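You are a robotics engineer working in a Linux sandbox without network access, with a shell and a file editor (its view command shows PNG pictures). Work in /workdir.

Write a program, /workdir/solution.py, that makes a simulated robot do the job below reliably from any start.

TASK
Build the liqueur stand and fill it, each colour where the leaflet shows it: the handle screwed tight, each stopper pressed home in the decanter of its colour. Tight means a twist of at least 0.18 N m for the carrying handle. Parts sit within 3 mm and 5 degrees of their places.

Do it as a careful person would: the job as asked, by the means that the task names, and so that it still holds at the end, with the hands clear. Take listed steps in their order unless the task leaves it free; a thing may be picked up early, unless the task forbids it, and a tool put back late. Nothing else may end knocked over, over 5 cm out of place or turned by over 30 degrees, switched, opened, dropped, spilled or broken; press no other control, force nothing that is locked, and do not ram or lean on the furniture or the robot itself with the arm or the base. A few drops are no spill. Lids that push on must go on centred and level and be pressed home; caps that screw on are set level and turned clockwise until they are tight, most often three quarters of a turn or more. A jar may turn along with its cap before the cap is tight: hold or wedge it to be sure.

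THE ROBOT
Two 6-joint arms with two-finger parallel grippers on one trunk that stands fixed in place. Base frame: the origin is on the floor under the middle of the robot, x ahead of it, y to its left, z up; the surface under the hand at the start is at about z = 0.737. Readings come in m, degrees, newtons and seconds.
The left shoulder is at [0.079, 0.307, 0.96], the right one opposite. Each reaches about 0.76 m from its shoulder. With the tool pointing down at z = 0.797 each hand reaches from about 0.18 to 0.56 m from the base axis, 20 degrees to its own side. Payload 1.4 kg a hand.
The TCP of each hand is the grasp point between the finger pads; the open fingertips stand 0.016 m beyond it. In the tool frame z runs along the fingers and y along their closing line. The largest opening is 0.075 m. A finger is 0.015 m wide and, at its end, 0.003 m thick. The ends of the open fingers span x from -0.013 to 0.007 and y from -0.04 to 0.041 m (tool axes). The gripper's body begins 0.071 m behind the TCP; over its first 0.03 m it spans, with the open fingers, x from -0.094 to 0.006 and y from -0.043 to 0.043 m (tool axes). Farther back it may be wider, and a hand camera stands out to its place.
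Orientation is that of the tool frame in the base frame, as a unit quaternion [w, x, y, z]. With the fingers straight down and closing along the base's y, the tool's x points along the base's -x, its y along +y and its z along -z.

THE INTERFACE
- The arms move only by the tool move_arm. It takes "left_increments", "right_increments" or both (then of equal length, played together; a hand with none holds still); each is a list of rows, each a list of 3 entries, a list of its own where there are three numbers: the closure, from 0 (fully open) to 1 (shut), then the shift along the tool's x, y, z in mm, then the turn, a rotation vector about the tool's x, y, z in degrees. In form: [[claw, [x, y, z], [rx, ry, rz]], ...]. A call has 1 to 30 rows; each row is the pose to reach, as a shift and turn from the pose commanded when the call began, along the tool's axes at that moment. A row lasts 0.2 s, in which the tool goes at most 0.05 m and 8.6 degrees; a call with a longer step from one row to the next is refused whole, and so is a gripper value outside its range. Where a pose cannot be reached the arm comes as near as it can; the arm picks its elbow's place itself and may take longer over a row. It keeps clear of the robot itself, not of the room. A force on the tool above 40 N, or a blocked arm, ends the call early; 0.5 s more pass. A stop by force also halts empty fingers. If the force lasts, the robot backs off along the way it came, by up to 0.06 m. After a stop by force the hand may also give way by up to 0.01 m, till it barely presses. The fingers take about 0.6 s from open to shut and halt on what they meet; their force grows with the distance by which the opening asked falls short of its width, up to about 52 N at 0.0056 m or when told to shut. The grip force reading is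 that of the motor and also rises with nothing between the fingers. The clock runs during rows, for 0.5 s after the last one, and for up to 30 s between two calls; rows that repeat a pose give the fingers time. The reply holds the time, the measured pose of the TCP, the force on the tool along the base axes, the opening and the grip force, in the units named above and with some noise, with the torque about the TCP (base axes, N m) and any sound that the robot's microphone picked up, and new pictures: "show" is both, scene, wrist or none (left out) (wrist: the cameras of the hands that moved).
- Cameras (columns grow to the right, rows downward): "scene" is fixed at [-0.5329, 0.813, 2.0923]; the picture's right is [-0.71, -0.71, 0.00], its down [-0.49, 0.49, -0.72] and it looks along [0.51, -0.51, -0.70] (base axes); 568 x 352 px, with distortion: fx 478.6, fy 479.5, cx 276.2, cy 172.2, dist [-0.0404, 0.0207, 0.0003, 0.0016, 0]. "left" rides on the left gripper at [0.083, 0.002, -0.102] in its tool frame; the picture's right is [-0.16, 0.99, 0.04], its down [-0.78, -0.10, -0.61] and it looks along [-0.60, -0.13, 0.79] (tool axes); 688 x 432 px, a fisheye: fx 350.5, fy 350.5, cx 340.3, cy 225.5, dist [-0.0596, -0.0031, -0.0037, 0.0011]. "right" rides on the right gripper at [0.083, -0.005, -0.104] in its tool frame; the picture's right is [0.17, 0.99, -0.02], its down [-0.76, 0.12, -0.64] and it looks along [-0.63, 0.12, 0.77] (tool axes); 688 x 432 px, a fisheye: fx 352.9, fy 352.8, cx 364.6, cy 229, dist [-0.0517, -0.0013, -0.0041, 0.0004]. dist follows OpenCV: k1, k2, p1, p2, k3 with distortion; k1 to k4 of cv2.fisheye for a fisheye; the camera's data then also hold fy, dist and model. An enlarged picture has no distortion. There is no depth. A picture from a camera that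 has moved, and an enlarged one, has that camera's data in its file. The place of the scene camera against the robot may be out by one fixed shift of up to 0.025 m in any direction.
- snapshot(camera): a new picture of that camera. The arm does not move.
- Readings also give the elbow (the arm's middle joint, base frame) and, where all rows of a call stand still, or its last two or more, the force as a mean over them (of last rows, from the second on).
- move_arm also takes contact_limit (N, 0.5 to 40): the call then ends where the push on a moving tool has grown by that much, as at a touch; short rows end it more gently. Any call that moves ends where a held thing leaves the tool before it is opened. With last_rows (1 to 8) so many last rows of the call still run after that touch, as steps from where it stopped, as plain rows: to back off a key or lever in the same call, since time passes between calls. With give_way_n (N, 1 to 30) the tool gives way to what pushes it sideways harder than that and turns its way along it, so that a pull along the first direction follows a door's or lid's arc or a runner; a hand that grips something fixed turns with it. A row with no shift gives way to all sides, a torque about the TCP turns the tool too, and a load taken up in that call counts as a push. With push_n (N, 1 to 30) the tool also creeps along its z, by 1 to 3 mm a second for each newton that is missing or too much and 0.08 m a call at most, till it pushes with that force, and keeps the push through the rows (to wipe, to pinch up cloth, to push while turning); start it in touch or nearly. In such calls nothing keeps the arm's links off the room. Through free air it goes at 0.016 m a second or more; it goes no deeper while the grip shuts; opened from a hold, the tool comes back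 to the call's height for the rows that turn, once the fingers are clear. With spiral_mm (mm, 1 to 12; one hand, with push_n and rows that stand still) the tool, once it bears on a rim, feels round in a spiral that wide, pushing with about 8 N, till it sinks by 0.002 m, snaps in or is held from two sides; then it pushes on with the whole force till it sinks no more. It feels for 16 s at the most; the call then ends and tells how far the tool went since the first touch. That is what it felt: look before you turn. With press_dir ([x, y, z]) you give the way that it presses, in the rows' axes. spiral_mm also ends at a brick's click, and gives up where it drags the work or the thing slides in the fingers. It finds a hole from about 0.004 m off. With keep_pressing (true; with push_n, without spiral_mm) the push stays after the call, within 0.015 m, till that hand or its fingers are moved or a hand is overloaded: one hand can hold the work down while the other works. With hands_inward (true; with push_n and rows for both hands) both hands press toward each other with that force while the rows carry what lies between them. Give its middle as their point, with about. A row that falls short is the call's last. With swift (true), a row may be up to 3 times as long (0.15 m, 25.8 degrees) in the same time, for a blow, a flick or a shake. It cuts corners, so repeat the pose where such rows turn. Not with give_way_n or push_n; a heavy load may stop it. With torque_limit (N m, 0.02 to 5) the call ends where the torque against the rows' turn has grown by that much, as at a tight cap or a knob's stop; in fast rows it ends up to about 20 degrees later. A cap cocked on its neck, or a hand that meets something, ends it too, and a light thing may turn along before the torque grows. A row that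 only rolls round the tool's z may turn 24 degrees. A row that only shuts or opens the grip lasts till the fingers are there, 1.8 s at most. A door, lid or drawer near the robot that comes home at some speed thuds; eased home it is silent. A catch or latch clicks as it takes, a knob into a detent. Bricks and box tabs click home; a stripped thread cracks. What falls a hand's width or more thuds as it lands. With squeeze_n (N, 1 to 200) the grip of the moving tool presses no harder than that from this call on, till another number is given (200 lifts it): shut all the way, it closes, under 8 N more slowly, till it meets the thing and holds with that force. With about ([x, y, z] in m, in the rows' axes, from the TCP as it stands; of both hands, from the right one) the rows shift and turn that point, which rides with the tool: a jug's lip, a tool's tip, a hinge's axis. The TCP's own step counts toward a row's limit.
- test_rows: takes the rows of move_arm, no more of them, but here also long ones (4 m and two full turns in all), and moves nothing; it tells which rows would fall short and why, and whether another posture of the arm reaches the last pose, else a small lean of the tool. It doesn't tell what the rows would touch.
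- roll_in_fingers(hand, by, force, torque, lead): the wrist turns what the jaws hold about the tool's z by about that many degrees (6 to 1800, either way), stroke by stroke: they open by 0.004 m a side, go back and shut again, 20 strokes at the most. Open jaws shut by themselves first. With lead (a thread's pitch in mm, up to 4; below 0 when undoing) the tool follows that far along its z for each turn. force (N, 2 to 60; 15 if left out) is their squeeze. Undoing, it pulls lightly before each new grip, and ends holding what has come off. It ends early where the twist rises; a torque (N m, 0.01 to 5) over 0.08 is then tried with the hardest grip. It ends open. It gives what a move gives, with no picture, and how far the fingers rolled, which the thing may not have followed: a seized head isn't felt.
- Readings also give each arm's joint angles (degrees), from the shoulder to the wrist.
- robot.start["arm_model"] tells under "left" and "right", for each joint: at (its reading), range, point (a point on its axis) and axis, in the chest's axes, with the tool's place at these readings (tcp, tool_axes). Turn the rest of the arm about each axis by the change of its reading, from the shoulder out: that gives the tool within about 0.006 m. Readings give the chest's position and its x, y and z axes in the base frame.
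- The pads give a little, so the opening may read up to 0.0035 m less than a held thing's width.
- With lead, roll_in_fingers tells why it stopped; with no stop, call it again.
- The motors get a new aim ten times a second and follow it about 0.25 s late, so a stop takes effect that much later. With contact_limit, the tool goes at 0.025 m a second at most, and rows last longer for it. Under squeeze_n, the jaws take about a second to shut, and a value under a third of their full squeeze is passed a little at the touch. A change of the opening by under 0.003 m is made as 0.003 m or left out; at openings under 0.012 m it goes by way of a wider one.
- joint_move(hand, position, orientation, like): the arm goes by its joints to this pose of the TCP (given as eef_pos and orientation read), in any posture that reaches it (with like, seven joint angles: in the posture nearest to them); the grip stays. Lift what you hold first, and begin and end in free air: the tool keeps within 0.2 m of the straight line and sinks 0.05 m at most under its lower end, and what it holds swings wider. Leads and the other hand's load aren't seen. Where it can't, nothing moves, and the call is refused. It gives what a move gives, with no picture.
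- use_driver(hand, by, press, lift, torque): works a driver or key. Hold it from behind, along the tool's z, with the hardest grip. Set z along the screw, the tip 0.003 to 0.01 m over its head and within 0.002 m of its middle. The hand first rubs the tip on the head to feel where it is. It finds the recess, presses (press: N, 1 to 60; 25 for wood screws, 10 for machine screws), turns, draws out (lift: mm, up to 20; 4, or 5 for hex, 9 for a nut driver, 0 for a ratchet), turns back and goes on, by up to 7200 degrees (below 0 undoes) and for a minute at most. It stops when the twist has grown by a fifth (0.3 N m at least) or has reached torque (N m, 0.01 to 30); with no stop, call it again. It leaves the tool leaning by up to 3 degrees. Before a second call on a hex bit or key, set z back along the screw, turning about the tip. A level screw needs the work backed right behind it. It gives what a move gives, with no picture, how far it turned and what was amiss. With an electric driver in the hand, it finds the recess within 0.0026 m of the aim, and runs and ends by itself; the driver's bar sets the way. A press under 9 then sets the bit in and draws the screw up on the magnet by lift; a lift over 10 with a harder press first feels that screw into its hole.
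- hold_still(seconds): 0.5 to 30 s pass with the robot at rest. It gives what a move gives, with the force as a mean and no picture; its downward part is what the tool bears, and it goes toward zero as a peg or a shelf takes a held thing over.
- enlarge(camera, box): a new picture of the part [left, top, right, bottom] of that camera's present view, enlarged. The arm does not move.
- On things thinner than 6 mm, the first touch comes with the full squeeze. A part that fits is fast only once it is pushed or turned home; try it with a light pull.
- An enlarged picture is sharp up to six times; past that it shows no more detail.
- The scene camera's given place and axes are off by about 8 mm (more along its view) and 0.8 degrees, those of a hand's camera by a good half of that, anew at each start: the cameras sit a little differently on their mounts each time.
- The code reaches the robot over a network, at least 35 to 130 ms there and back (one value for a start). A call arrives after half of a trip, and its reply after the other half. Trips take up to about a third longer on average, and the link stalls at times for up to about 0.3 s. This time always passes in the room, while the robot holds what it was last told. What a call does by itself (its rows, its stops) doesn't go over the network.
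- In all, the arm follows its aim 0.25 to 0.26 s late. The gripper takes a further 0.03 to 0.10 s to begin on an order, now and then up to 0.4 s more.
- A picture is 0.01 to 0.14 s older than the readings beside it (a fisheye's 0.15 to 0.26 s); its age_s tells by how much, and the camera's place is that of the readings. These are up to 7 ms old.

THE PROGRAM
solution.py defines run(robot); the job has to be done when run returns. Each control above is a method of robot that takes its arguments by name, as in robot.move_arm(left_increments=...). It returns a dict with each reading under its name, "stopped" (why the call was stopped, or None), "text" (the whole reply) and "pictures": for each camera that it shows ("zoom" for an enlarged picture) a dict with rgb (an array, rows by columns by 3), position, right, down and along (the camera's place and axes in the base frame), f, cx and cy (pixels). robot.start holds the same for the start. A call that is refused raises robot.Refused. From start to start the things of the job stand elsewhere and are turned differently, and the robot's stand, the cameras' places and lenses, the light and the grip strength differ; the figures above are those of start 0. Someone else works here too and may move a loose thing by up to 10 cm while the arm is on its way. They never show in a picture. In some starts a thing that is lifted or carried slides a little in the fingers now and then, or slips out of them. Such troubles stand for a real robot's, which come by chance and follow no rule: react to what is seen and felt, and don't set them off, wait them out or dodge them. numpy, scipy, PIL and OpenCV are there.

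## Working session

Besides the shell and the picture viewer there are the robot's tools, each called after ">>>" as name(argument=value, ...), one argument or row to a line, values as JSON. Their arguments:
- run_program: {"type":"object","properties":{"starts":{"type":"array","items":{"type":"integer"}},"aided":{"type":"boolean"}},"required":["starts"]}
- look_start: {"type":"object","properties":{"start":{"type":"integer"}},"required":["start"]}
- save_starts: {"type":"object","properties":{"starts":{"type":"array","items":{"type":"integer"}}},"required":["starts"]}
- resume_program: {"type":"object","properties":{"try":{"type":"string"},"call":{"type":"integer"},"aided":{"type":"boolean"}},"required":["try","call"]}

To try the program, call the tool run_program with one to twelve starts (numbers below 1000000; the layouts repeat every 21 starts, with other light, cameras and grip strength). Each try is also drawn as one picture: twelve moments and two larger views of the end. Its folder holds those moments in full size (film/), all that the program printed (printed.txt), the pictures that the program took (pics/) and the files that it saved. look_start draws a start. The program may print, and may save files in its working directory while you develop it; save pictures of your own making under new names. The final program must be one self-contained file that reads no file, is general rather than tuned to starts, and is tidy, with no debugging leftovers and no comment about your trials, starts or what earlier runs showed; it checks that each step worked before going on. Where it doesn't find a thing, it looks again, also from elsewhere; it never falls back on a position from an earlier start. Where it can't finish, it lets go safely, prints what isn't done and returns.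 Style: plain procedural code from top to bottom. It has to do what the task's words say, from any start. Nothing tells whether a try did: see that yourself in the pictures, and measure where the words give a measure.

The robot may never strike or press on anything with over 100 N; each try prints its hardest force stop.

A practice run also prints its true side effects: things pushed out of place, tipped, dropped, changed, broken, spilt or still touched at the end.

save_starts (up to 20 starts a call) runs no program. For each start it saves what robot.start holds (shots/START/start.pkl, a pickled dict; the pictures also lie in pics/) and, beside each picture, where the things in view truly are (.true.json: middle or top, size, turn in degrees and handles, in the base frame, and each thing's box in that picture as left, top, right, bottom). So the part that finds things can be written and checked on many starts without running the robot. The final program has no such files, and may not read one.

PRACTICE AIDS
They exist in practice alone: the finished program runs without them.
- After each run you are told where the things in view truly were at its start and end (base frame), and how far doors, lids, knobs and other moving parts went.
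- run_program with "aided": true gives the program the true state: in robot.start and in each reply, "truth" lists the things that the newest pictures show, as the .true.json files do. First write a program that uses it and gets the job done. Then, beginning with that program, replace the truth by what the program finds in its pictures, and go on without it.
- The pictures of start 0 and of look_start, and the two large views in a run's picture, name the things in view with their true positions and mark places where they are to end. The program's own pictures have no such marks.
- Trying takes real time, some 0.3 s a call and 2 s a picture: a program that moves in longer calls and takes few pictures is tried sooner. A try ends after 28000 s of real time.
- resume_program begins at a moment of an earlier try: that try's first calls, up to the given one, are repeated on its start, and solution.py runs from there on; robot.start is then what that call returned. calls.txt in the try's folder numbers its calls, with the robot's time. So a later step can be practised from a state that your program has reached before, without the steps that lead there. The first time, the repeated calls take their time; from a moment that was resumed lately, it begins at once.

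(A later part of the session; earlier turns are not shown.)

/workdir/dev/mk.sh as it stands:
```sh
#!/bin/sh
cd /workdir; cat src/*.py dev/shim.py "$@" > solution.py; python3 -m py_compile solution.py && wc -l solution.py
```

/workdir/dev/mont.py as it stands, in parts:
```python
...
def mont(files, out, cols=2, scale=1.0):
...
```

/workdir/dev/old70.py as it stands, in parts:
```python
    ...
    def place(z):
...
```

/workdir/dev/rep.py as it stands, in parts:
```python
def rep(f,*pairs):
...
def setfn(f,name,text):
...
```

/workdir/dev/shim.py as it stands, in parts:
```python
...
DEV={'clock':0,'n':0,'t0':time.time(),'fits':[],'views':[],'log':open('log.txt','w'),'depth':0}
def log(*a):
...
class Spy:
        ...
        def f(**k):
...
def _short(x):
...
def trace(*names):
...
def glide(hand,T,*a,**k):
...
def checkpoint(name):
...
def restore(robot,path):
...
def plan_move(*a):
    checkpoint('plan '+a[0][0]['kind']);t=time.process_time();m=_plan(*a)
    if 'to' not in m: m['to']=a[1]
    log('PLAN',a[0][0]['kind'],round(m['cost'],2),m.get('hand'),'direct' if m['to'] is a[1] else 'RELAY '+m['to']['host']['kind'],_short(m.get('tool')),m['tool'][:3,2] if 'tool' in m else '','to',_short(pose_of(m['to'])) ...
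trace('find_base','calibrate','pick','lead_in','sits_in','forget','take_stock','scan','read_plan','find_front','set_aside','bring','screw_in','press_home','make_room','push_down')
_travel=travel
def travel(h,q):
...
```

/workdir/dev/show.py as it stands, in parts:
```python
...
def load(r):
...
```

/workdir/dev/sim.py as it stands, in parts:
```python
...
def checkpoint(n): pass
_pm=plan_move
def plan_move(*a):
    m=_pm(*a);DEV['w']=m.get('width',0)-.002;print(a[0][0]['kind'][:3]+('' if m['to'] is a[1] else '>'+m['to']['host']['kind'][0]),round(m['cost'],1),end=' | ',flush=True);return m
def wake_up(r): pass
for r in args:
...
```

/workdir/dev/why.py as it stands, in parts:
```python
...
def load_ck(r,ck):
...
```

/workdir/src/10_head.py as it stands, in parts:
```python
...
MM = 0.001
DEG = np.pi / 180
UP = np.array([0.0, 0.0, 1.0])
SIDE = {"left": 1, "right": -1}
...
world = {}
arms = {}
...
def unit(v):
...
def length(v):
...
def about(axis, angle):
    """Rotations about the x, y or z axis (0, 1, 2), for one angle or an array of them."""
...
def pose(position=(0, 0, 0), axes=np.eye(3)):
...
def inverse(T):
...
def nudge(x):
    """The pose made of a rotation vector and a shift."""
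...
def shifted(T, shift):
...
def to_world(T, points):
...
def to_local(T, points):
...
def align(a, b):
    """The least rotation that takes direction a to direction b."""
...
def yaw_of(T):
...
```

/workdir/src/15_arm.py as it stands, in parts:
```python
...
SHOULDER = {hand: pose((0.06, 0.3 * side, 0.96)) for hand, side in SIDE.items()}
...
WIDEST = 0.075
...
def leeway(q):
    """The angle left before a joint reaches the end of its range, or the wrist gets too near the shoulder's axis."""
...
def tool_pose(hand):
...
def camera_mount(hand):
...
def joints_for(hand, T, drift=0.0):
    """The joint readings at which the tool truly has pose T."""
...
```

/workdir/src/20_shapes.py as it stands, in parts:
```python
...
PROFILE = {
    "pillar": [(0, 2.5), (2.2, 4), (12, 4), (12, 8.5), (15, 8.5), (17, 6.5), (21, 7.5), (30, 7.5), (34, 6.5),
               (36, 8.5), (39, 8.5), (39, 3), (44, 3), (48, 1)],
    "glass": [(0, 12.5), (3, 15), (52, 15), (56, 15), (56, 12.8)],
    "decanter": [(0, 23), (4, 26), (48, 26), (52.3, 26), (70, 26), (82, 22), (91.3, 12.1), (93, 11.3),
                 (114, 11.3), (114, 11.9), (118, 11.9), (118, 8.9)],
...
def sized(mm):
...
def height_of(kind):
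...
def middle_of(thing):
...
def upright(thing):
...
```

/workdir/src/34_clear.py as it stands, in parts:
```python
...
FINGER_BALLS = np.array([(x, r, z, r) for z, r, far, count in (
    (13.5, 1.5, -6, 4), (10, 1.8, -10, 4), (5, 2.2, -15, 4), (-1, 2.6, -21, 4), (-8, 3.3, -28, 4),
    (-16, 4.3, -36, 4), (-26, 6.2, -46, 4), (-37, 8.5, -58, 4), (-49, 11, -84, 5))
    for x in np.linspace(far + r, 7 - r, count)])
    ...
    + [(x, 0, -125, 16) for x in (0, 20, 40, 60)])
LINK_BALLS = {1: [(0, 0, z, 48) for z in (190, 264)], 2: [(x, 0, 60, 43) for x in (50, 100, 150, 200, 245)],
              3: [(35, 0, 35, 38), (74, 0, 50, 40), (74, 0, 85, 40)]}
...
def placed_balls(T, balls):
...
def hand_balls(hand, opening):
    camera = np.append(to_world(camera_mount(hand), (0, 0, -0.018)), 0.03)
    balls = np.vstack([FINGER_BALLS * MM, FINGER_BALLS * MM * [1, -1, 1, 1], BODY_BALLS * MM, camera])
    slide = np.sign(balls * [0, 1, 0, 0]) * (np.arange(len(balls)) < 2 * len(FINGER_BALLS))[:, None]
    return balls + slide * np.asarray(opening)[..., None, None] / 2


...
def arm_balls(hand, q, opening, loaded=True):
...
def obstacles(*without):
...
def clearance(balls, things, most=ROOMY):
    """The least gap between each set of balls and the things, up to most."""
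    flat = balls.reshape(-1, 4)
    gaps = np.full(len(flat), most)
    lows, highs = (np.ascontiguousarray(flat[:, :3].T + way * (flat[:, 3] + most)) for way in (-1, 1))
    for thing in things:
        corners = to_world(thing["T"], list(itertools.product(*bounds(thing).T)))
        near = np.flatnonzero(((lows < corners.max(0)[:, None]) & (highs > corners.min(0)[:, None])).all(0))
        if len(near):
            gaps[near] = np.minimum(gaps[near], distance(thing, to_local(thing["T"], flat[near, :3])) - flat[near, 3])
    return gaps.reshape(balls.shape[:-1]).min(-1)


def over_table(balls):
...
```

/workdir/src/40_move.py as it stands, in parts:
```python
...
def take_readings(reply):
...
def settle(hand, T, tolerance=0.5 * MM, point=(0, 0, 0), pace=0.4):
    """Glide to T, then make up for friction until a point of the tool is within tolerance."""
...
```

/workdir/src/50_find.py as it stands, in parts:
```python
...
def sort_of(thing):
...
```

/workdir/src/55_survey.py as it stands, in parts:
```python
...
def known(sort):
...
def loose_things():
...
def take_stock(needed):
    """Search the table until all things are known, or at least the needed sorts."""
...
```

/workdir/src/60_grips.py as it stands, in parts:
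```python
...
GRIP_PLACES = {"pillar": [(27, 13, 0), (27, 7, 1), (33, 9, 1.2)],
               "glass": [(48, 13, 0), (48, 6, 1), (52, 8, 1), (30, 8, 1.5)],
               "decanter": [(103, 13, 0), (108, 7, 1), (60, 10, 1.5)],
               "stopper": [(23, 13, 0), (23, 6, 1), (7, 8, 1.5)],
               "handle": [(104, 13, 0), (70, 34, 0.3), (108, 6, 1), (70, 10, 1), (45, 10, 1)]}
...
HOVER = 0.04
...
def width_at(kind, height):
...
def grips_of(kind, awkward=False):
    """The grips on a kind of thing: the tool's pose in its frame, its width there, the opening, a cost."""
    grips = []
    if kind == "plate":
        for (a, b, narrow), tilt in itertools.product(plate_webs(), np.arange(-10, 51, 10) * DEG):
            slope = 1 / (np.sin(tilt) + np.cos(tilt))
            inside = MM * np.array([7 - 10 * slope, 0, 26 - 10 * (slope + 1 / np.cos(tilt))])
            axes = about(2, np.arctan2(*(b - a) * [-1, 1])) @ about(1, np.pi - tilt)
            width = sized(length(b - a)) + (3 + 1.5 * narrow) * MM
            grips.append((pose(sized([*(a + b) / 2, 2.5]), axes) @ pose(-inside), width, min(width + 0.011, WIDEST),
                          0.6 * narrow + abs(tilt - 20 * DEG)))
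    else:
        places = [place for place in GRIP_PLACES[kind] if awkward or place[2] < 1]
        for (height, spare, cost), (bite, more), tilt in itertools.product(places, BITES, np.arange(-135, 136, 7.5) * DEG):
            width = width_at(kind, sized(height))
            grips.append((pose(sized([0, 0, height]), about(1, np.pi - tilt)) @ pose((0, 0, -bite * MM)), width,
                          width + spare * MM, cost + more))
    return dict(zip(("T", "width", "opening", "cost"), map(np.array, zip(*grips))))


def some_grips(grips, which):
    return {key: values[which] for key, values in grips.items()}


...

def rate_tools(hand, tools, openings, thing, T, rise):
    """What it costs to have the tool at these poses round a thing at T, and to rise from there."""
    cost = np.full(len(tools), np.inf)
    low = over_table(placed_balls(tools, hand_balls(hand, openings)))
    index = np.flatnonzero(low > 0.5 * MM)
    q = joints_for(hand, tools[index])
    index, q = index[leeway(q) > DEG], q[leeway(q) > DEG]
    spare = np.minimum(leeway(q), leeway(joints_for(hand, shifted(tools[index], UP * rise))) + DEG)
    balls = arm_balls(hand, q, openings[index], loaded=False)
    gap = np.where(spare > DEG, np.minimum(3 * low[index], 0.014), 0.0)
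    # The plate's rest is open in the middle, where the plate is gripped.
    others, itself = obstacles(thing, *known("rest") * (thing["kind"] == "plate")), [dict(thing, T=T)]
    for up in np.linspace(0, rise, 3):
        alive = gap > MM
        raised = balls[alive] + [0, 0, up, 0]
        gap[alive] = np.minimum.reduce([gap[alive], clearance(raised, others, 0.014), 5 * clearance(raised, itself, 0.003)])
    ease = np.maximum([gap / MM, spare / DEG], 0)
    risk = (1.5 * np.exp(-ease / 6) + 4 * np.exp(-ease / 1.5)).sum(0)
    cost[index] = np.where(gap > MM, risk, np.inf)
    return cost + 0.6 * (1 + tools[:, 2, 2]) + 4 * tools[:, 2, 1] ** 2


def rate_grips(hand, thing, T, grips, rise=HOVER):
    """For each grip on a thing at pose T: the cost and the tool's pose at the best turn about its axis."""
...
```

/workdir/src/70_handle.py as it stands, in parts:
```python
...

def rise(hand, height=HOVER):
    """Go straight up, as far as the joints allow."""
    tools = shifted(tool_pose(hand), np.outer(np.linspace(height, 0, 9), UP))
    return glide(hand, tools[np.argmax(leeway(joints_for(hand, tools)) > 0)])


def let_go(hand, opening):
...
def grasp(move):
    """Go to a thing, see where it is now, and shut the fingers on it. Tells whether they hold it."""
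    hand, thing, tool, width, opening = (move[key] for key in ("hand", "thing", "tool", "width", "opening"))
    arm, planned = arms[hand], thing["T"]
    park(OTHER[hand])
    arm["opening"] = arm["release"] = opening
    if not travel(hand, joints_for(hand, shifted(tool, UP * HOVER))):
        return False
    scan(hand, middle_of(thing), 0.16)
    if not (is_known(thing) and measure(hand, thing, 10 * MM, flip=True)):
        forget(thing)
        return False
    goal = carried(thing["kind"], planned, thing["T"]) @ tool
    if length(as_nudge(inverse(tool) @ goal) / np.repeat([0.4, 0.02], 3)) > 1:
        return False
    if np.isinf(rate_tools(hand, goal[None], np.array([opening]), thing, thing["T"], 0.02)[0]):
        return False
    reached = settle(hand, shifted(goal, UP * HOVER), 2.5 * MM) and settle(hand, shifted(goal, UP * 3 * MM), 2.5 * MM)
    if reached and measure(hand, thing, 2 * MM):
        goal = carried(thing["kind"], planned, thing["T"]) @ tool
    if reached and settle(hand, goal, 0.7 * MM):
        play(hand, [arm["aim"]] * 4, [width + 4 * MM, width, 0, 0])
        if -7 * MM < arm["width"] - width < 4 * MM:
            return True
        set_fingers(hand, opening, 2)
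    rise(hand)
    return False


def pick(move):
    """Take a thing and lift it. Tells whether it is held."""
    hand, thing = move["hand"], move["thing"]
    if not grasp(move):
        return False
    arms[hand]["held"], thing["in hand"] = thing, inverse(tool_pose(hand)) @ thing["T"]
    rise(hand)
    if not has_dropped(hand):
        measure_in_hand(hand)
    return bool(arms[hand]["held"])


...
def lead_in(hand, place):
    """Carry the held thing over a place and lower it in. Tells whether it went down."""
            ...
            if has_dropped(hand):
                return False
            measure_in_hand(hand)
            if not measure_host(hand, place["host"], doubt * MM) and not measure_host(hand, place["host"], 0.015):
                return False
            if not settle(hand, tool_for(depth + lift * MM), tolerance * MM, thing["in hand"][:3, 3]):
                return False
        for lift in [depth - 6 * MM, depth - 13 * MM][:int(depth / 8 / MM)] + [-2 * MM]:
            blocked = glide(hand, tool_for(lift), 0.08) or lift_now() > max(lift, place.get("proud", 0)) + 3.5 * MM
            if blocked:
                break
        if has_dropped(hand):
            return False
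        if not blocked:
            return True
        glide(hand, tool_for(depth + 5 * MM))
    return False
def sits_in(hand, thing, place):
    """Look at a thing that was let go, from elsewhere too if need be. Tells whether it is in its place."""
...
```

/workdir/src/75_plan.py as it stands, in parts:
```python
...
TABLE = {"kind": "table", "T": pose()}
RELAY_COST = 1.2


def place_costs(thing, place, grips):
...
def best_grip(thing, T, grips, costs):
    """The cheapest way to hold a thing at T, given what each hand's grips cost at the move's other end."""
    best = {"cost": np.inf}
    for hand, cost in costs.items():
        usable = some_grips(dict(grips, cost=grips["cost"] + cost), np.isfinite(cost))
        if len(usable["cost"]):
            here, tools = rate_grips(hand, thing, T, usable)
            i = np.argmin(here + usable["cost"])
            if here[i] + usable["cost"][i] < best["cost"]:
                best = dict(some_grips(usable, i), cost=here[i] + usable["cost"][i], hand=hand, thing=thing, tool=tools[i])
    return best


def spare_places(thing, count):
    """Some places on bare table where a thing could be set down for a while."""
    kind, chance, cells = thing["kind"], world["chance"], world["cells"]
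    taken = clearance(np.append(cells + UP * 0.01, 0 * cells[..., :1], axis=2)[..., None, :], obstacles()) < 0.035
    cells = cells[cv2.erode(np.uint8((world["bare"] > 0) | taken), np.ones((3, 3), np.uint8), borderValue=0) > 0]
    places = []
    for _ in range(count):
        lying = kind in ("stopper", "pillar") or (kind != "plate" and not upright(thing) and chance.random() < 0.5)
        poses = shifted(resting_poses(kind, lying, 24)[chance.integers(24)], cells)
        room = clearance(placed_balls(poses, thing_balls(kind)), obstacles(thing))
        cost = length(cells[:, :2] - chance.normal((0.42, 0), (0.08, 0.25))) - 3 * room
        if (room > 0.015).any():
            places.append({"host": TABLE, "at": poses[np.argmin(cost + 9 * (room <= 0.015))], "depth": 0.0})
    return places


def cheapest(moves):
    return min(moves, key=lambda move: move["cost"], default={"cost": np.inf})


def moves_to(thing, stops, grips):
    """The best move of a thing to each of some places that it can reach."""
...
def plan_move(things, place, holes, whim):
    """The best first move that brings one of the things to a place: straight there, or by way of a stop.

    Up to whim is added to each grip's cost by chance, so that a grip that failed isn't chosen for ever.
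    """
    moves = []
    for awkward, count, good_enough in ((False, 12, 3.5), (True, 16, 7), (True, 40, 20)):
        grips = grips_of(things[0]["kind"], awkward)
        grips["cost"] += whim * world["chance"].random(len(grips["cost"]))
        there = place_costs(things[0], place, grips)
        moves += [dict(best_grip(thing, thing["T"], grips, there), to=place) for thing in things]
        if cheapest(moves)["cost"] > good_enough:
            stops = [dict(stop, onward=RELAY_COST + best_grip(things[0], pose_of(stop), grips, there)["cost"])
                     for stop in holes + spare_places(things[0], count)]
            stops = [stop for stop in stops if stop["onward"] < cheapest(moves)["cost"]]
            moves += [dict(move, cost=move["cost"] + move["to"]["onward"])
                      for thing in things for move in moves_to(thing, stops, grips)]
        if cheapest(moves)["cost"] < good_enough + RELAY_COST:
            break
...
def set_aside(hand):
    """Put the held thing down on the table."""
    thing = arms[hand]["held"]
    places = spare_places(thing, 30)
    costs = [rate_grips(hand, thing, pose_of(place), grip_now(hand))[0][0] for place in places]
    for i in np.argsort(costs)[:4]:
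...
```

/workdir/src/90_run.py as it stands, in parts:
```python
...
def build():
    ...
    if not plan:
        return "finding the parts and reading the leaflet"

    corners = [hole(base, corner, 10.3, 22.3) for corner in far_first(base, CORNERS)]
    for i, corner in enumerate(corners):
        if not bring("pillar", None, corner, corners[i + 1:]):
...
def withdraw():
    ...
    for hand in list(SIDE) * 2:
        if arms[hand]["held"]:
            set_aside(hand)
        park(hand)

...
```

```bash
cd /workdir/dev && python3 - <<'E'
from rep import *
rep('60_grips.py','np.arange(-10, 51, 10) * DEG','np.arange(0, 61, 4) * DEG')
setfn('60_grips.py','rate_tools','''
def way_out(tool):
    """The steepest way along which open fingers leave a thing without sweeping through it."""
    return unit(UP - tool[..., :3, 1] * tool[..., 2:3, 1])


def backed_off(tool, distance):
    return shifted(tool, way_out(tool) * distance)


def rate_tools(hand, tools, openings, thing, T, rise):
    """What it costs to have the tool at these poses round a thing at T, and to rise from there."""
    cost, q = np.full(len(tools), np.inf), joints_for(hand, tools)
    index = np.flatnonzero((leeway(q) > DEG) & (to_world(pose(), tools[:, :3, 3] - 0.1 * tools[:, :3, 2])[:, 2] > world["table"] + 0.02))
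    spare = np.minimum(leeway(q[index]), leeway(joints_for(hand, backed_off(tools[index], rise))) + DEG)
    balls = arm_balls(hand, q[index], openings[index], loaded=False)
    gap = np.where(spare > DEG, np.minimum(3 * over_table(balls), 0.014), 0.0)
    # The plate's rest is open in the middle, where the plate is gripped.
    others, itself = obstacles(thing, *known("rest") * (thing["kind"] == "plate")), [dict(thing, T=T)]
    for share in (0, 0.2, 0.5, 1):
        alive = gap > MM
        raised = balls[alive] + share * rise * way_out(tools[index[alive]])[:, None] @ np.eye(3, 4)
        gap[alive] = np.minimum.reduce([gap[alive], clearance(raised, others, 0.014), 5 * clearance(raised, itself, 0.003)])
    ease = np.maximum([gap / MM, spare / DEG], 0)
    risk = (1.5 * np.exp(-ease / 6) + 4 * np.exp(-ease / 1.5)).sum(0)
    cost[index] = np.where(gap > MM, risk, np.inf)
    return cost + 0.6 * (1 + tools[:, 2, 2]) + 4 * tools[:, 2, 1] ** 2
'''.replace('to_world(pose(), tools[:, :3, 3] - 0.1 * tools[:, :3, 2])[:, 2]','tools[:, 2, 3] - 0.1 * tools[:, 2, 2]'))
rep('60_grips.py','''def some_grips(grips, which):''','''def slanting_grips(thing):
    """Chance grips that meet a lying thing at a slant; it swings into line as the fingers shut."""
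    kind, chance, count = thing["kind"], world["chance"], 60000
    height, spare, cost = np.array(GRIP_PLACES[kind])[chance.integers(len(GRIP_PLACES[kind]), size=count)].T
    slant, bite = chance.uniform(-40, 40, count) * DEG, chance.uniform(5, 14, count) * MM
    axes = about(2, chance.uniform(0, 2 * np.pi, count)) @ about(0, slant) @ about(1, chance.uniform(0, 2 * np.pi, count))
    width = width_at(kind, sized(height))
    grips = {"T": pose(np.outer(sized(height), UP), axes) @ pose(np.outer(-bite, UP)), "width": width,
             "opening": np.minimum(width + spare * MM + 0.012 * np.abs(slant), WIDEST),
             "cost": 1 + cost + 3 * slant ** 2 + (bite / 0.012) ** 4}
    cost = [rate_tools(hand, thing["T"] @ grips["T"], grips["opening"], thing, thing["T"], HOVER) for hand in SIDE]
    return some_grips(grips, np.argsort(np.min(cost, axis=0) + grips["cost"])[:60])


def some_grips(grips, which):''')
setfn('70_handle.py','rise','''
def rise(hand, height=HOVER):
    """Go up and away, as far as the joints allow."""
    tools = backed_off(tool_pose(hand), np.linspace([height], 0, 9))
    return glide(hand, tools[np.argmax(leeway(joints_for(hand, tools)) > 0)])
''')
rep('70_handle.py','shifted(tool, UP * HOVER)','backed_off(tool, HOVER)','shifted(goal, UP * HOVER)','backed_off(goal, HOVER)','shifted(goal, UP * 3 * MM)','backed_off(goal, 3 * MM)',
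'''    arms[hand]["held"], thing["in hand"] = thing, inverse(tool_pose(hand)) @ thing["T"]
''','''    in_hand = inverse(tool_pose(hand)) @ thing["T"]
    pinch = pose(to_world(in_hand, UP * (move["T"][2, 3] + 8 * MM * move["T"][2, 2])))
    square = pose(axes=align(in_hand[:3, 2], unit(in_hand[:3, 2] * [1, 0, 1])))
    arms[hand]["held"], thing["in hand"] = thing, pinch @ square @ inverse(pinch) @ in_hand
''','< 4 * MM:\n            return True','< 6 * MM:\n            return True')
rep('75_plan.py','''    """Some places on bare table where a thing could be set down for a while."""
    kind, chance, cells = thing["kind"], world["chance"], world["cells"]
''','''    """Some places where a thing could be set down for a while: on bare table, or for the plate on its rest."""
    kind, chance, cells = thing["kind"], world["chance"], world["cells"]
    if kind == "plate":
        top = known("rest")[0]["T"] @ pose(UP * height_of("rest"))
        return [on_table(top @ nudge(chance.uniform(-1, 1, 6) * (0, 0, 1.6, 0.015, 0.015, 0))) for _ in range(count)]
''','''lying = kind in ("stopper", "pillar") or (kind != "plate" and not upright(thing) and chance.random() < 0.5)''','''lying = kind in ("stopper", "pillar") or (not upright(thing) and chance.random() < 0.5)''',
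'''places.append({"host": TABLE, "at": poses[np.argmin(cost + 9 * (room <= 0.015))], "depth": 0.0})''','''places.append(on_table(poses[np.argmin(cost + 9 * (room <= 0.015))]))''',
'''def spare_places(''','''def on_table(T):
    return {"host": TABLE, "at": T, "depth": 0.0, "proud": 0.0 if T[2, 2] > 0.7 else 0.01}


def spare_places(''',
'''            moves += [dict(move, cost=move["cost"] + move["to"]["onward"])
                      for thing in things for move in moves_to(thing, stops, grips)]
''','''            for thing in things:
                first = slanting_grips(thing) if good_enough > 7 and not upright(thing) else grips
                moves += [dict(move, cost=move["cost"] + move["to"]["onward"]) for move in moves_to(thing, stops, first)]
''')
s=open('/workdir/src/70_handle.py').read().replace('place.get("proud", 0)','place["proud"]');open('/workdir/src/70_handle.py','w').write(s)
E
./mk.sh dev/x7.py; OMP_NUM_THREADS=1 /usr/bin/time -f %MkB python3 sim.py 016_13 015_7 015_16
```

```text
2166 solution.pybash: /usr/bin/time: No such file or directory
```

```bash
cd /workdir/dev && OMP_NUM_THREADS=1 python3 sim.py 016_13 015_7 015_16
```

```text
016_13 pil 0.8 | pil 0.8 | pil 0.7 | pil 0.9 | pla 0.4 | han 1.4 | gla 0.8 | gla 1.0 |   LIMIT -2.6 ['build', 'bring', 'lead_in', 'travel', 'travel', '<genexpr>']
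gla 1.0 | gla 0.7 | gla 0.7 | gla 1.0 | dec 0.7 | dec 0.7 | sto>t 9.7 | sto 1.4 | sto 2.1 | The stand is built and filled.
clock 680 cpu 10 /tmp/sim5128
015_7 pil 1.4 | pil 1.1 | pil 1.0 | pil 1.1 | pla>t 3.8 | pla 2.1 | han 1.1 | gla 1.0 | gla 3.2 | gla 5.3 | gla 0.8 | gla 1.1 | gla 1.0 | dec 0.5 | dec 0.8 | sto 1.5 | sto 1.4 | The stand is built and filled.
clock 648 cpu 6 /tmp/sim5128
015_16 pil 1.1 | pil 1.3 | pil 0.9 | pil 0.9 | pla 1.2 | han 1.4 | gla 2.2 | gla 5.5 | gla 1.8 | gla 0.9 | gla 0.9 | gla 1.2 | dec 0.6 | dec 0.5 | sto inf | Not done: pressing the stoppers home, and all that follows it.
clock 535 cpu 8 /tmp/sim5128
```

```bash
cd /workdir/dev && OMP_NUM_THREADS=1 python3 - <<'E'
from why import *
load_ck('015_16',109)
S=[t for t in known('stopper') if t['colour']=='blue'][0];B=known('base')[0]
print(B['T'][:3,3],np.degrees(yaw_of(B['T'])),to_local(B['T'],middle_of(S)),world['scale'],S['T'][2,3]-world['table'])
A=world['things']
for name,keep in(('all',A),('nobase',[t for t in A if t is not B]),('none',[])):
    world['things']=keep;t=time.time();G=slanting_grips(S)
    for h in SIDE:
        c,T=rate_grips(h,S,S['T'],G);i=np.argmin(c+G['cost']);print(name,h,np.isfinite(c).sum(),c[i].round(1),G['cost'][i].round(1),T[i][:3,2],T[i][:3,1],np.degrees(joints_for(h,T[i])).round(),G['T'][i][:3,3]*1000,round(time.time()-t,1))
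E
```

```text
[ 0.555 -0.075  0.738] 92.41439315513139 [ 0.064 -0.167  0.013] 1.0250751167117065 0.012827979958937141
all left 0 inf 3.3 [-0.95   0.049 -0.309] [ 0.233 -0.548 -0.804] [-23.  97. -76. 144. -19. 115.] [-2.756 -5.495 17.223] 0.3
all right 0 inf 3.3 [-0.95   0.049 -0.309] [ 0.233 -0.548 -0.804] [ 18.  97. -76. 143.  18. 130.] [-2.756 -5.495 17.223] 0.3
nobase left 0 inf 1.9 [0.637 0.327 0.698] [-0.285 -0.742  0.607] [ -34.  123.  -76. -108.   39.  173.] [ 7.43   7.118 26.043] 0.2
nobase right 0 inf 1.9 [0.637 0.327 0.698] [-0.285 -0.742  0.607] [ 21. 127. -76. -93.   4. 128.] [ 7.43   7.118 26.043] 0.3
none left 0 inf 2.8 [-0.409  0.859  0.307] [ 0.767  0.506 -0.394] [ -33.  110.  -76. -190.   30.   14.] [2.423 2.587 0.254] 0.2
none right 0 inf 2.8 [-0.409  0.859  0.307] [ 0.767  0.506 -0.394] [  11.  115.  -76. -164.   66.  -25.] [2.423 2.587 0.254] 0.2
```

>>> look_start(
  start=16,
)

```text
clock: 0.0
left_eef_pos: [0.2993, 0.3944, 0.9617]
left_orientation: [0.0, -0.002, 1.0, 0.004]
left_wrist_force: [0.2, 0.0, -0.5]
left_torque: [0.03, 0.0, 0.02]
left_gripper_width: 0.075
left_gripper_force: 0.1
left_joint angles: [-18.2, 5.9, 0.0, 102.5, 71.4, 90.4, -18.0]
left_elbow: [0.1051, 0.315, 1.223]
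right_eef_pos: [0.278, -0.2799, 0.9629]
right_orientation: [-0.001, -0.001, 1.0, 0.001]
right_wrist_force: [-0.5, -0.8, 0.7]
right_torque: [-0.02, -0.02, 0.01]
right_gripper_width: 0.075
right_gripper_force: 0.0
right_joint angles: [4.3, -1.7, 0.0, 110.2, 71.6, 89.9, 4.3]
right_elbow: [0.0722, -0.299, 1.2239]
chest position: [0.0, 0.0001, 0.9601]
chest axes: [[1.0, 0.0, 0.0], [0.0, 1.0, 0.0], [0.0, 0.0, 1.0]]
pictures: runs/022_start16/pics/000_scene.png, runs/022_start16/pics/000_right.png, runs/022_start16/pics/000_left.png
```

```bash
cd /workdir/dev && OMP_NUM_THREADS=1 python3 - <<'E'
from why import *
load_ck('015_16',109)
S=[t for t in known('stopper') if t['colour']=='blue'][0];B=known('base')[0]
c=to_world(S['T'],UP*sized(22))
R=Rotation.random(400000,random_state=0).as_matrix()
for bite in (10,14):
 for h in SIDE:
  T=pose(c,R)@pose((0,0,-bite*MM));q=joints_for(h,T);ok=leeway(q)>DEG;T=T[ok];q=q[ok]
  Bl=placed_balls(T,hand_balls(h,.033));body=over_table(Bl[:,2*len(FINGER_BALLS):]);f=over_table(Bl[:,:2*len(FINGER_BALLS)])
  ok=body>0;sl=np.degrees(np.arcsin(np.abs(T[:,:3,1]@S['T'][:3,2])))
  print(bite,h,ok.sum(),length((c-SHOULDER[h][:3,3])[:2]))
  for lo in (0,20,40,60):
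    m=ok&(sl>lo)&(sl<lo+20)
    if m.any(): i=np.flatnonzero(m)[f[m].argmax()];print('  slant',lo,m.sum(),'finger',round(f[i]*1000,1),T[i,:3,2],T[i,:3,1],np.degrees(q[i]).round())
print(pickle.load(open('/workdir/shots/16/start.pkl','rb'))['arm_model']['left'].__repr__()[:900])
E
python3 show.py a 3 0.6 '015_16:kind=="stopper" and n<110'; python3 -c "
from mont import mont;import cv2
mont([cv2.resize(cv2.imread('/workdir/runs/022_start16/pics/000_scene.png'),None,fx=2,fy=2),cv2.imread('/workdir/v/a.png')],'/workdir/v/a.png',1,1)"
```

```text
10 left 1322 0.7236491372916891
  slant 0 151 finger -4.3 [ 0.712 -0.432 -0.554] [0.702 0.421 0.574] [-26.  88. -63.  10.  -4.  45.]
  slant 20 1070 finger -4.5 [ 0.672 -0.28  -0.686] [-0.731 -0.101 -0.675] [ -21.   89.  -62.   19.   -1. -112.]
  slant 40 101 finger -4.4 [ 0.642 -0.333 -0.69 ] [ 0.366 -0.658  0.658] [-28.  88. -61.  19.   0. 113.]
10 right 1600 0.7210401092550981
  slant 0 1028 finger -4.1 [ 0.583  0.383 -0.717] [-0.355 -0.673 -0.648] [  27.   88.  -62.   22.    4. -116.]
  slant 20 485 finger -4.3 [ 0.657  0.302 -0.691] [ 0.747 -0.13   0.652] [ 21.  88. -60.  18.   2. 113.]
  slant 40 87 finger -3.9 [ 0.652  0.512 -0.56 ] [-0.755  0.369 -0.542] [ 24.  87. -60.  10.  11. -48.]
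14 left 1729 0.7236491372916891
  slant 0 220 finger -1.4 [ 0.657 -0.508 -0.557] [0.753 0.403 0.52 ] [-25.  86. -60.  10. -11.  45.]
  slant 20 1343 finger -1.5 [ 0.684 -0.182 -0.706] [-0.728 -0.12  -0.675] [ -23.   86.  -60.   21.    6. -114.]
  slant 40 166 finger -1.5 [ 0.539 -0.454 -0.71 ] [ 0.37  -0.629  0.684] [-25.  87. -63.  24. -11. 114.]
14 right 1989 0.7210401092550981
  slant 0 1265 finger -0.8 [ 0.624  0.3   -0.722] [-0.369 -0.701 -0.61 ] [  28.   87.  -61.   22.   -2. -116.]
  slant 20 590 finger -1.2 [ 0.656  0.244 -0.714] [ 0.752 -0.129  0.647] [ 22.  86. -59.  21.  -1. 114.]
  slant 40 134 finger -0.9 [ 0.628  0.525 -0.575] [-0.778  0.388 -0.494] [ 24.  87. -62.  13.  13. -46.]
{'at': [-18.22, 5.93, 0.0, 102.55, 71.45, 90.37, -17.99], 'range': [[-148.0, 173.0], [-88.0, 118.0], [0.0, 0.0], [2.0, 175.0], [-88.0, 88.0], [2.0, 178.0], [-118.0, 118.0]], 'point': [[0.06, 0.3, -0.0409], [0.079, 0.3062, 0.0], [0.079, 0.3062, 0.0], [0.1049, 0.3148, 0.2626], [0.3437, 0.3934, 0.2419], [0.3813, 0.4058, 0.1679], [0.3437, 0.3936, 0.1326]], 'axis': [[0.0, 0.0, -1.0], [-0.3127, 0.9499, 0.0], [0.0, 0.0, 0.0], [-0.3127, 0.9499, 0.0], [-0.3127, 0.9499, 0.0], [0.9499, 0.3127, 0.0013], [0.0008, -0.0066, 1.0]], 'slides': [False, False, False, False, False, False, False], 'tcp': [0.2996, 0.3943, 0.0016], 'tool_axes': [[-1.0, -0.004, 0.0007], [-0.004, 1.0, 0.0066], [-0.0008, 0.0066, -1.0]]}
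8
```

View /workdir/v/a.png

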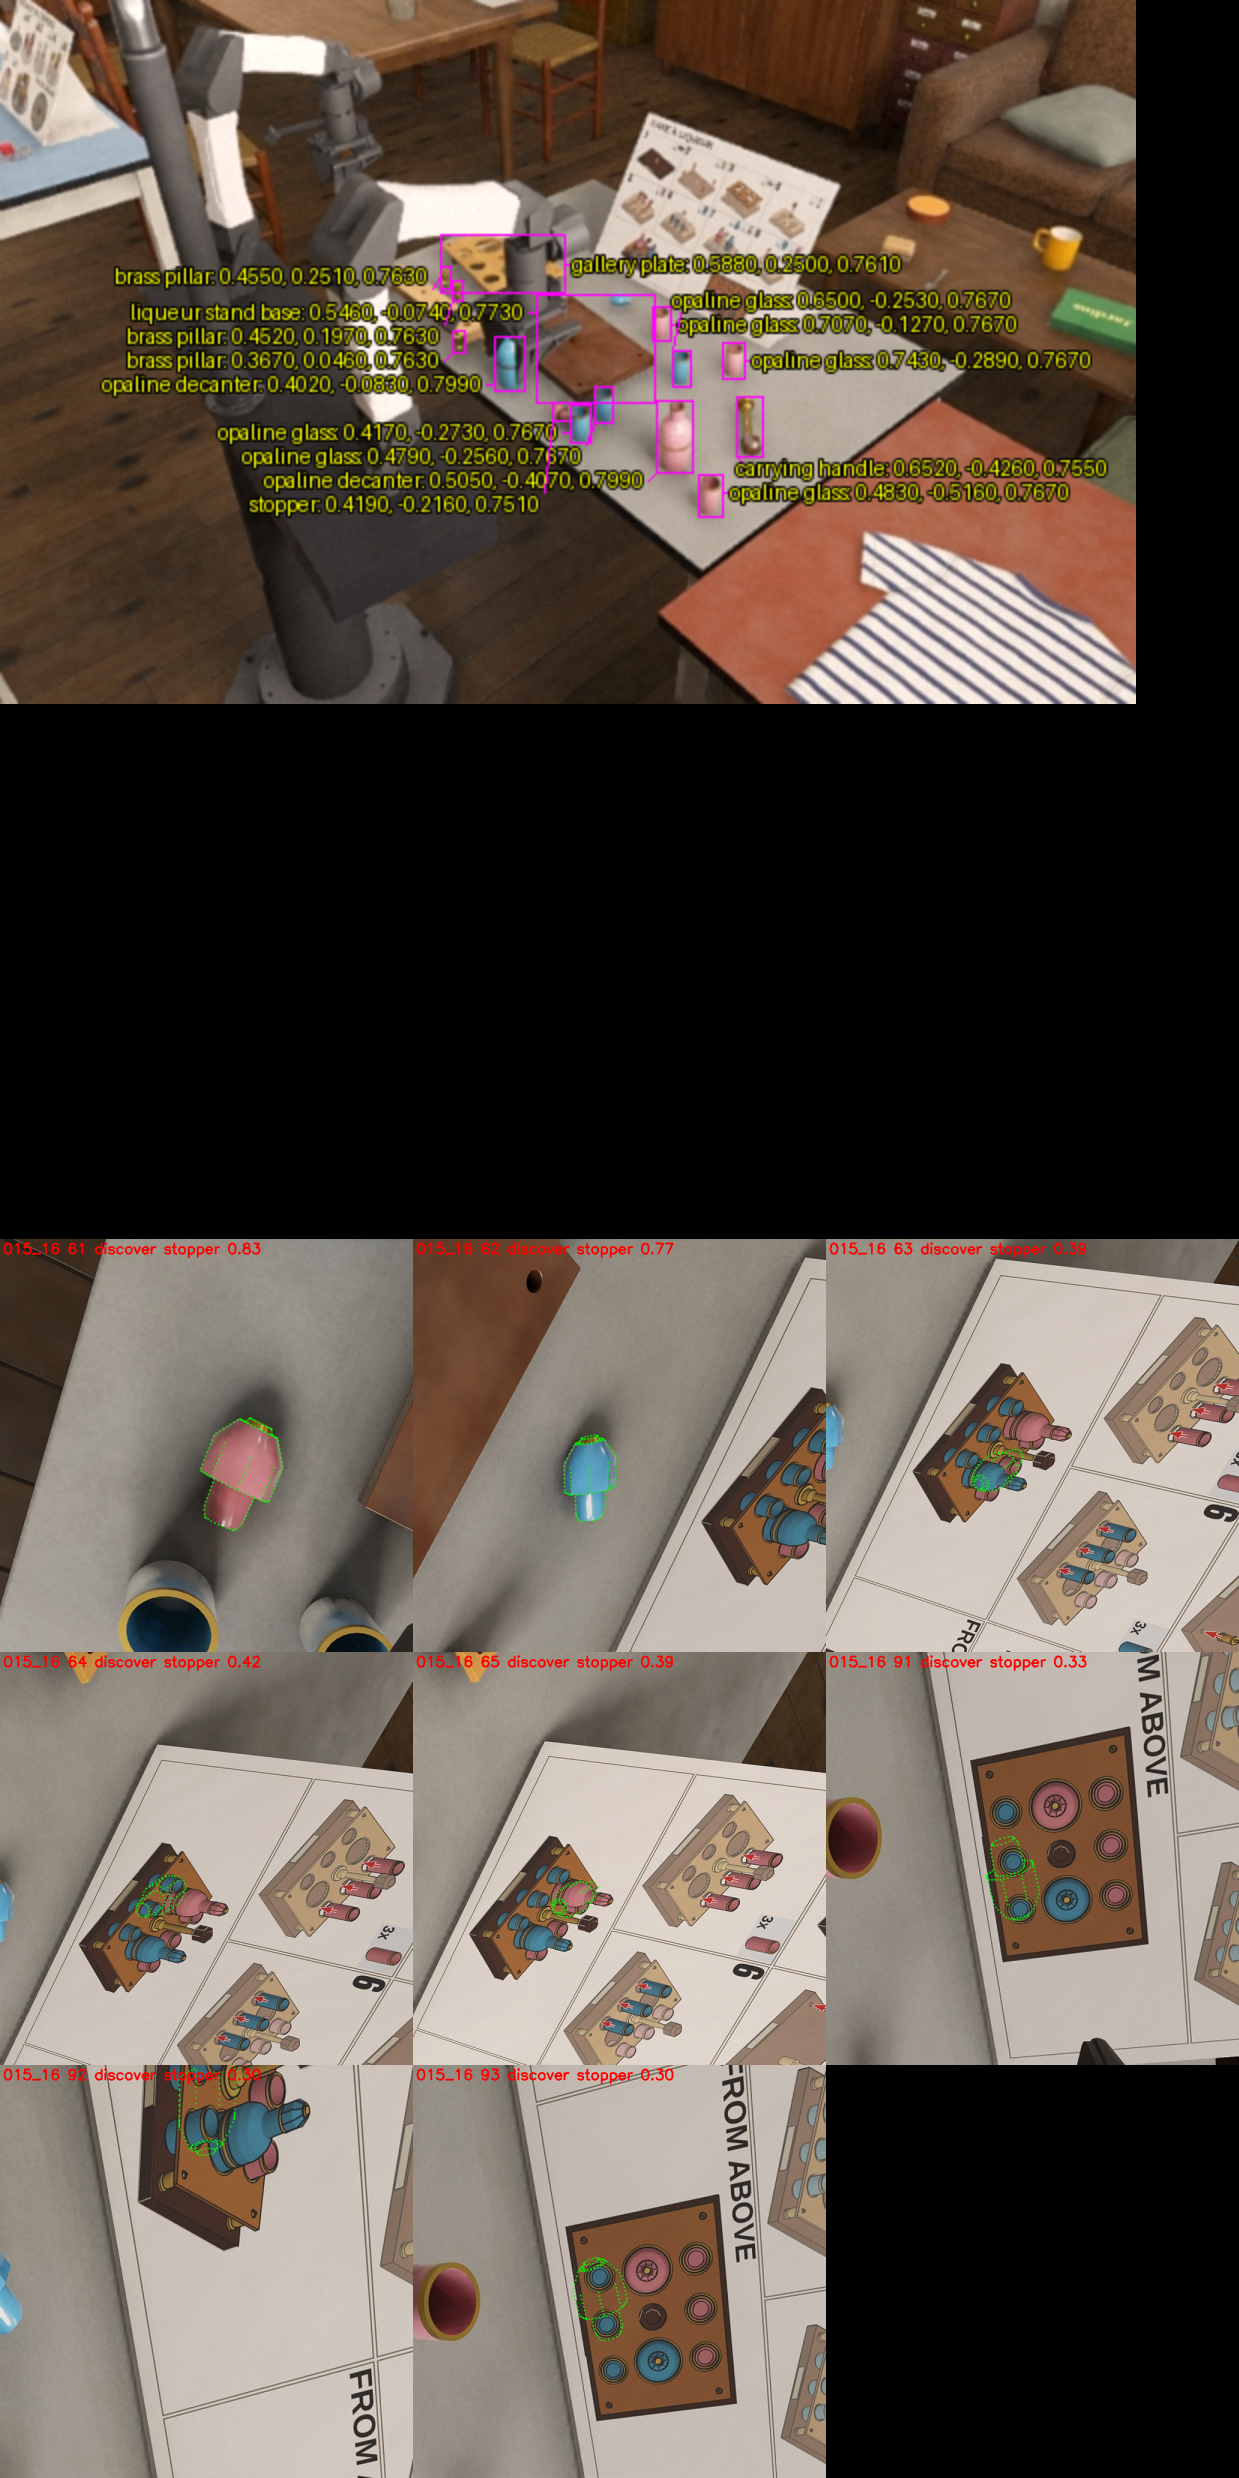

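```bash
cd /workdir/dev && cat > x8.py <<'E'
def main(robot):
    restore(robot,'/workdir/runs/016_start13/ck_722.pkl');take_readings(robot.start)
    h='right';arms[h]['opening']=0.03
    for tilt,roll in [(55,0),(80,0),(70,35),(70,-35),(75,90)]:
        p=np.array([.62,-.4,world['table']]);x,y,_=to_local(SHOULDER[h],p)
        T=pose(p,about(2,np.arctan2(y,x))@about(1,np.pi-tilt*DEG)@about(2,roll*DEG))
        T=shifted(T,-UP*over_table(placed_balls(T,hand_balls(h,.03))))
        if travel(h,joints_for(h,shifted(T,UP*.02))):
            settle(h,shifted(T,UP*.01),2*MM)
            for z in range(0,50,4):
                if glide(h,shifted(T,-UP*z*MM),.1) or tool_pose(h)[2,3]-T[2,3]+z*MM>5*MM: break
            N=tool_pose(h);C=N@camera_mount(h);B=placed_balls(N,hand_balls(h,.03))
            print(tilt,roll,z,'lens height',round((C[2,3]-world['table'])*1000,1),'down in cam',-C[2,:3],'ball',round(over_table(B[-1:])*1000,1),'rest',round(over_table(B[:-1])*1000,1),arms[h]['force'])
            rise(h)
E
./mk.sh dev/x8.py
```

```text
2163 solution.py
```

>>> resume_program(
  try="016_start13",
  call=722,
)

```text
start 13: the program ran to its end; ended at 1094 s after 65 calls; force stops 0; side effects: none; picture: runs/023_start13/film.png
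truly, at the start (base frame, m): liqueur stand base middle [0.459, -0.052, 0.779], turned -87.0 degrees; brass pillar middle [0.378, 0.288, 0.769], turned -135.0 degrees; brass pillar middle [0.337, -0.077, 0.769], turned -4.0 degrees; brass pillar middle [0.395, 0.157, 0.769], turned 170.0 degrees; brass pillar middle [0.307, -0.031, 0.769], turned -115.0 degrees; gallery plate middle [0.524, 0.226, 0.767], turned 85.0 degrees; opaline glass middle [0.505, -0.221, 0.773], turned -74.0 degrees; opaline glass middle [0.34, -0.32, 0.773], turned -25.0 degrees; opaline glass middle [0.613, -0.139, 0.773], turned -25.0 degrees; opaline glass middle [0.636, -0.229, 0.773], turned 162.0 degrees; opaline glass middle [0.382, -0.495, 0.773], turned 99.0 degrees; opaline glass middle [0.349, -0.24, 0.773], turned 75.0 degrees; opaline decanter middle [0.681, -0.35, 0.807], turned -149.0 degrees; opaline decanter middle [0.624, 0.003, 0.807], turned -97.0 degrees; carrying handle middle [0.433, -0.356, 0.76], turned 138.0 degrees; stopper middle [0.381, 0.317, 0.755], turned -33.0 degrees
truly, at the end (base frame, m): liqueur stand base middle [0.459, -0.052, 0.779], turned -87.0 degrees; brass pillar middle [0.391, -0.166, 0.781], turned -66.0 degrees; brass pillar middle [0.527, 0.063, 0.781], turned -27.0 degrees; brass pillar middle [0.538, -0.159, 0.781], turned -134.0 degrees; gallery plate middle [0.459, -0.052, 0.799], turned 93.0 degrees; opaline glass middle [0.523, -0.111, 0.798], turned -67.0 degrees; opaline glass middle [0.521, -0.049, 0.798], turned -49.0 degrees; opaline glass middle [0.518, 0.014, 0.798], turned -20.0 degrees; opaline decanter middle [0.457, 0.008, 0.831], turned -168.0 degrees; opaline decanter middle [0.463, -0.112, 0.831], turned -70.0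 degrees; carrying handle middle [0.459, -0.052, 0.866], turned -70.0 degrees; stopper middle [0.381, 0.317, 0.755], turned -33.0 degrees; stopper middle [0.271, 0.376, 0.755], turned 131.0 degrees; liqueur stand leaflet middle [0.776, -0.065, 0.87], turned -90.0 degrees; peg holder middle [0.323, 0.216, 0.755], turned -87.0 degrees
55 0 32 lens height 4.3 down in cam [ 0.17 -0.98 -0.01] ball -25.9 rest -0.6 [-18.2   4.5  17.5]
80 0 32 lens height 12.6 down in cam [ 0.2  -0.88 -0.43] ball -25.1 rest 23.9 [-13.1   2.2  24.4]
70 35 32 lens height 9.0 down in cam [-0.39 -0.89 -0.22] ball -24.9 rest 22.8 [-7.5 -3.5 17.8]
70 -35 28 lens height 12.6 down in cam [ 0.71 -0.69 -0.11] ball -19.5 rest 15.5 [-5.5  4.8 14. ]
75 90 12 lens height 42.9 down in cam [-0.95 -0.31  0.1 ] ball 14.6 rest -5.7 [-2.7  0.4  5.4]
```

```bash
cd /workdir/dev && python3 - <<'E'
from rep import *
rep('34_clear.py','''    camera = np.append(to_world(camera_mount(hand), (0, 0, -0.018)), 0.03)
''','''    camera = placed_balls(camera_mount(hand), CAMERA_BALLS * MM)
''','LINK_BALLS = {','CAMERA_BALLS = np.array([(x, 0, -18, 16) for x in (-5, 5)])\nLINK_BALLS = {')
rep('60_grips.py','''    slant, bite = chance.uniform(-40, 40, count) * DEG, chance.uniform(5, 14, count) * MM
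''','''    slant, pinch = chance.uniform(-40, 40, count) * DEG, chance.uniform((-4, -2, 5), (5, 2, 14), (count, 3)) * MM
''','pose(np.outer(-bite, UP))','pose(-pinch)','(bite / 0.012) ** 4','(length(pinch) / 0.012) ** 4')
rep('60_grips.py','''def some_grips(grips, which):''','''def any_grips(thing):
    """The grips that will do for just moving a thing elsewhere."""
    sets = [grips_of(thing["kind"], awkward=True)] + ([] if upright(thing) else [slanting_grips(thing)])
    return {key: np.concatenate([grips[key] for grips in sets]) for key in sets[0]}


def some_grips(grips, which):''')
rep('75_plan.py','slanting_grips(thing) if good_enough > 7 and not upright(thing) else grips','any_grips(thing) if good_enough > 7 else grips')
setfn('75_plan.py','make_room','''
def cost_among(things, thing, grips):
    """What the easiest of these grips on a thing would cost if only these other things were there."""
    present, world["things"] = world["things"], things
    cost = best_grip(thing, thing["T"], grips, dict.fromkeys(SIDE, 0 * grips["cost"]))["cost"]
    world["things"] = present
    return cost


def move_away(thing, point):
    """The best move of a thing to a handy place that is well away from a point."""
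    grips = grips_of(thing["kind"])
    stops = [stop for stop in spare_places(thing, 40) if length(stop["at"][:3, 3] - point) > 0.24
             and cost_among(obstacles(thing), dict(thing, T=stop["at"]), grips) < 1]
    return cheapest(moves_to(thing, stops, any_grips(thing)))


def make_room(thing):
    """A move that takes away a loose neighbour that keeps the hands from a thing."""
    grips, others = any_grips(thing), [t for t in loose_things() if t is not thing and t["kind"] in PROFILE]
    others.sort(key=lambda t: length(middle_of(t) - middle_of(thing)))
    for count in range(min(len(others), 5) + 1):
        if np.isfinite(cost_among(obstacles(*others[:count]), thing, grips)):
            return move_away(others[count - 1], middle_of(thing)) if count else NO_MOVE
    return NO_MOVE
''')
rep('75_plan.py','default={"cost": np.inf}','default=NO_MOVE','    best = {"cost": np.inf}\n','    best = NO_MOVE\n','RELAY_COST = 1.2\n','RELAY_COST = 1.2\nNO_MOVE = {"cost": np.inf}\n')
setfn('75_plan.py','bring','''
def carry_out(move):
    """Pick a thing up and put it into a place. Tells whether it is seen to sit there."""
    hand = move["hand"]
    if not pick(move):
        return False
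    if not lead_in(hand, move["to"]):
        set_aside(hand)
        return False
    let_go(hand, move["opening"])
    rise(hand)
    return sits_in(hand, move["thing"], move["to"])


def hands_are_free():
    return not any(arm["held"] for arm in arms.values())


def fetch_early(base):
    """Bring forward what the stand will hide from the hands once it is built up."""
    stand = [{"kind": "stand", "T": base["T"], "box": sized([(-x, -y, 0), (x, y, z)])}
             for x, y, z in ((115, 81, 56), (73, 71, 79), (81, 26, 95), (67, 16, 175))]
    for _ in range(5):
        take_stock([])
        fixed, moves = obstacles(*[t for t in loose_things() if sort_of(t) != "rack"]), []
        for thing in known("glass") + known("decanter") + known("stopper") + known("handle"):
            grips = any_grips(thing)
            later = cost_among(fixed + stand[:1 if thing["kind"] == "handle" else 4], thing, grips)
            if later > 4 and later > cost_among(fixed, thing, grips) + 1.5:
                move = move_away(thing, middle_of(base))
                moves.append(move if np.isfinite(move["cost"]) else make_room(thing))
        if np.isinf(cheapest(moves)["cost"]) or not hands_are_free():
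            break
        carry_out(cheapest(moves))


def bring(kind, colour, place, holes=()):
    """Get a thing of that kind and colour into a place, trying again as need be. Returns it, or None."""
    for attempt in range(12):
        take_stock([kind])
        things = [t for t in loose_things() if t["kind"] == kind and colour in (None, t["colour"])]
        if not (things and hands_are_free()):
            return None
        move = plan_move(things, place, list(holes), 0.3 * max(attempt - 1, 0))
        if np.isinf(move["cost"]):
            move = cheapest(make_room(thing) for thing in things)
        if np.isinf(move["cost"]):
            return None
        if carry_out(move) and move["to"] is place:
            move["thing"]["mounted"] = True
            return move["thing"]
    return None
''')
rep('75_plan.py','''    thing = arms[hand]["held"]
    places = spare_places(thing, 30)
''','''    thing = arms[hand]["held"]
    places = spare_places(thing, 30) if thing else []
''','"""Put the held thing down on the table."""','"""Put down on the table what the hand holds, if anything."""')
rep('90_run.py','''        if arms[hand]["held"]:
            set_aside(hand)
''','''        set_aside(hand)
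''','''reading the leaflet"

''','''reading the leaflet"
    fetch_early(base)

''')
rep('/workdir/dev/shim.py',"if 'to' not in m: m['to']=a[1]","m=dict({'to':a[1]},**m)","'make_room',","'make_room','fetch_early',",
"trace('find_base'","""_carry=carry_out
def carry_out(m):
    checkpoint('move '+m['thing']['kind']);log('MOVE',m['thing']['kind'],round(m['cost'],2),m['hand'],m['to']['host']['kind'],_short(m['tool']),m['tool'][:3,2],m['tool'][:3,1],'grip',_short(m['T']),round(m['opening']*1000));return _carry(m)
trace('find_base'""","checkpoint('plan '+a[0][0]['kind']);","")
s=open('sim.py').read();i=s.index('_pm=plan_move');j=s.index('def wake_up')
s=s[:i]+'''_co,_gr=carry_out,grasp
def carry_out(m):
    k=m['to']['host']['kind'];r=_co(m);print(m['thing']['kind'][:3]+('>t' if k=='table' else ''),round(m['cost'],1),end=' | ' if r else ' FAIL| ',flush=True);return r
def grasp(m):
    DEV['w']=m['width']-.002;return _gr(m)
'''+s[j:];open('sim.py','w').write(s)
E
./mk.sh dev/x7.py; OMP_NUM_THREADS=1 python3 sim.py 016_3 015_7 015_16
```

```text
2212 solution.py
016_3 pil 1.2 | pil 1.3 | pil 0.8 | pil 0.9 | pla 1.2 | han>t 5.7 | han 1.2 | gla 1.0 | gla 1.0 | gla 1.0 | gla 1.2 | gla 1.0 | gla 0.9 | dec 1.1 | dec 0.4 | sto>t 3.1 | sto 1.6 | sto 1.5 | The stand is built and filled.
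clock 732 cpu 13 /tmp/sim5239
015_7 pil 1.4 | pil 1.1 | pil 1.0 | pil 1.1 | pla 3.0 | han 1.0 | gla 1.0 | gla 1.5 | gla 3.0 | gla 0.8 | gla 1.1 | gla 1.0 | dec 0.5 | dec 0.8 | sto 1.5 | sto 1.4 | The stand is built and filled.
clock 626 cpu 10 /tmp/sim5239
015_16 pil 1.1 | pil 1.3 | pil 0.9 | pil 0.9 | pla 1.2 | han 1.4 | gla 1.4 | gla 3.9 | gla 1.5 | gla 0.9 | gla 0.9 | gla 1.2 | dec 0.6 | dec 0.5 | Not done: pressing the stoppers home, and all that follows it.
clock 533 cpu 11 /tmp/sim5239
```

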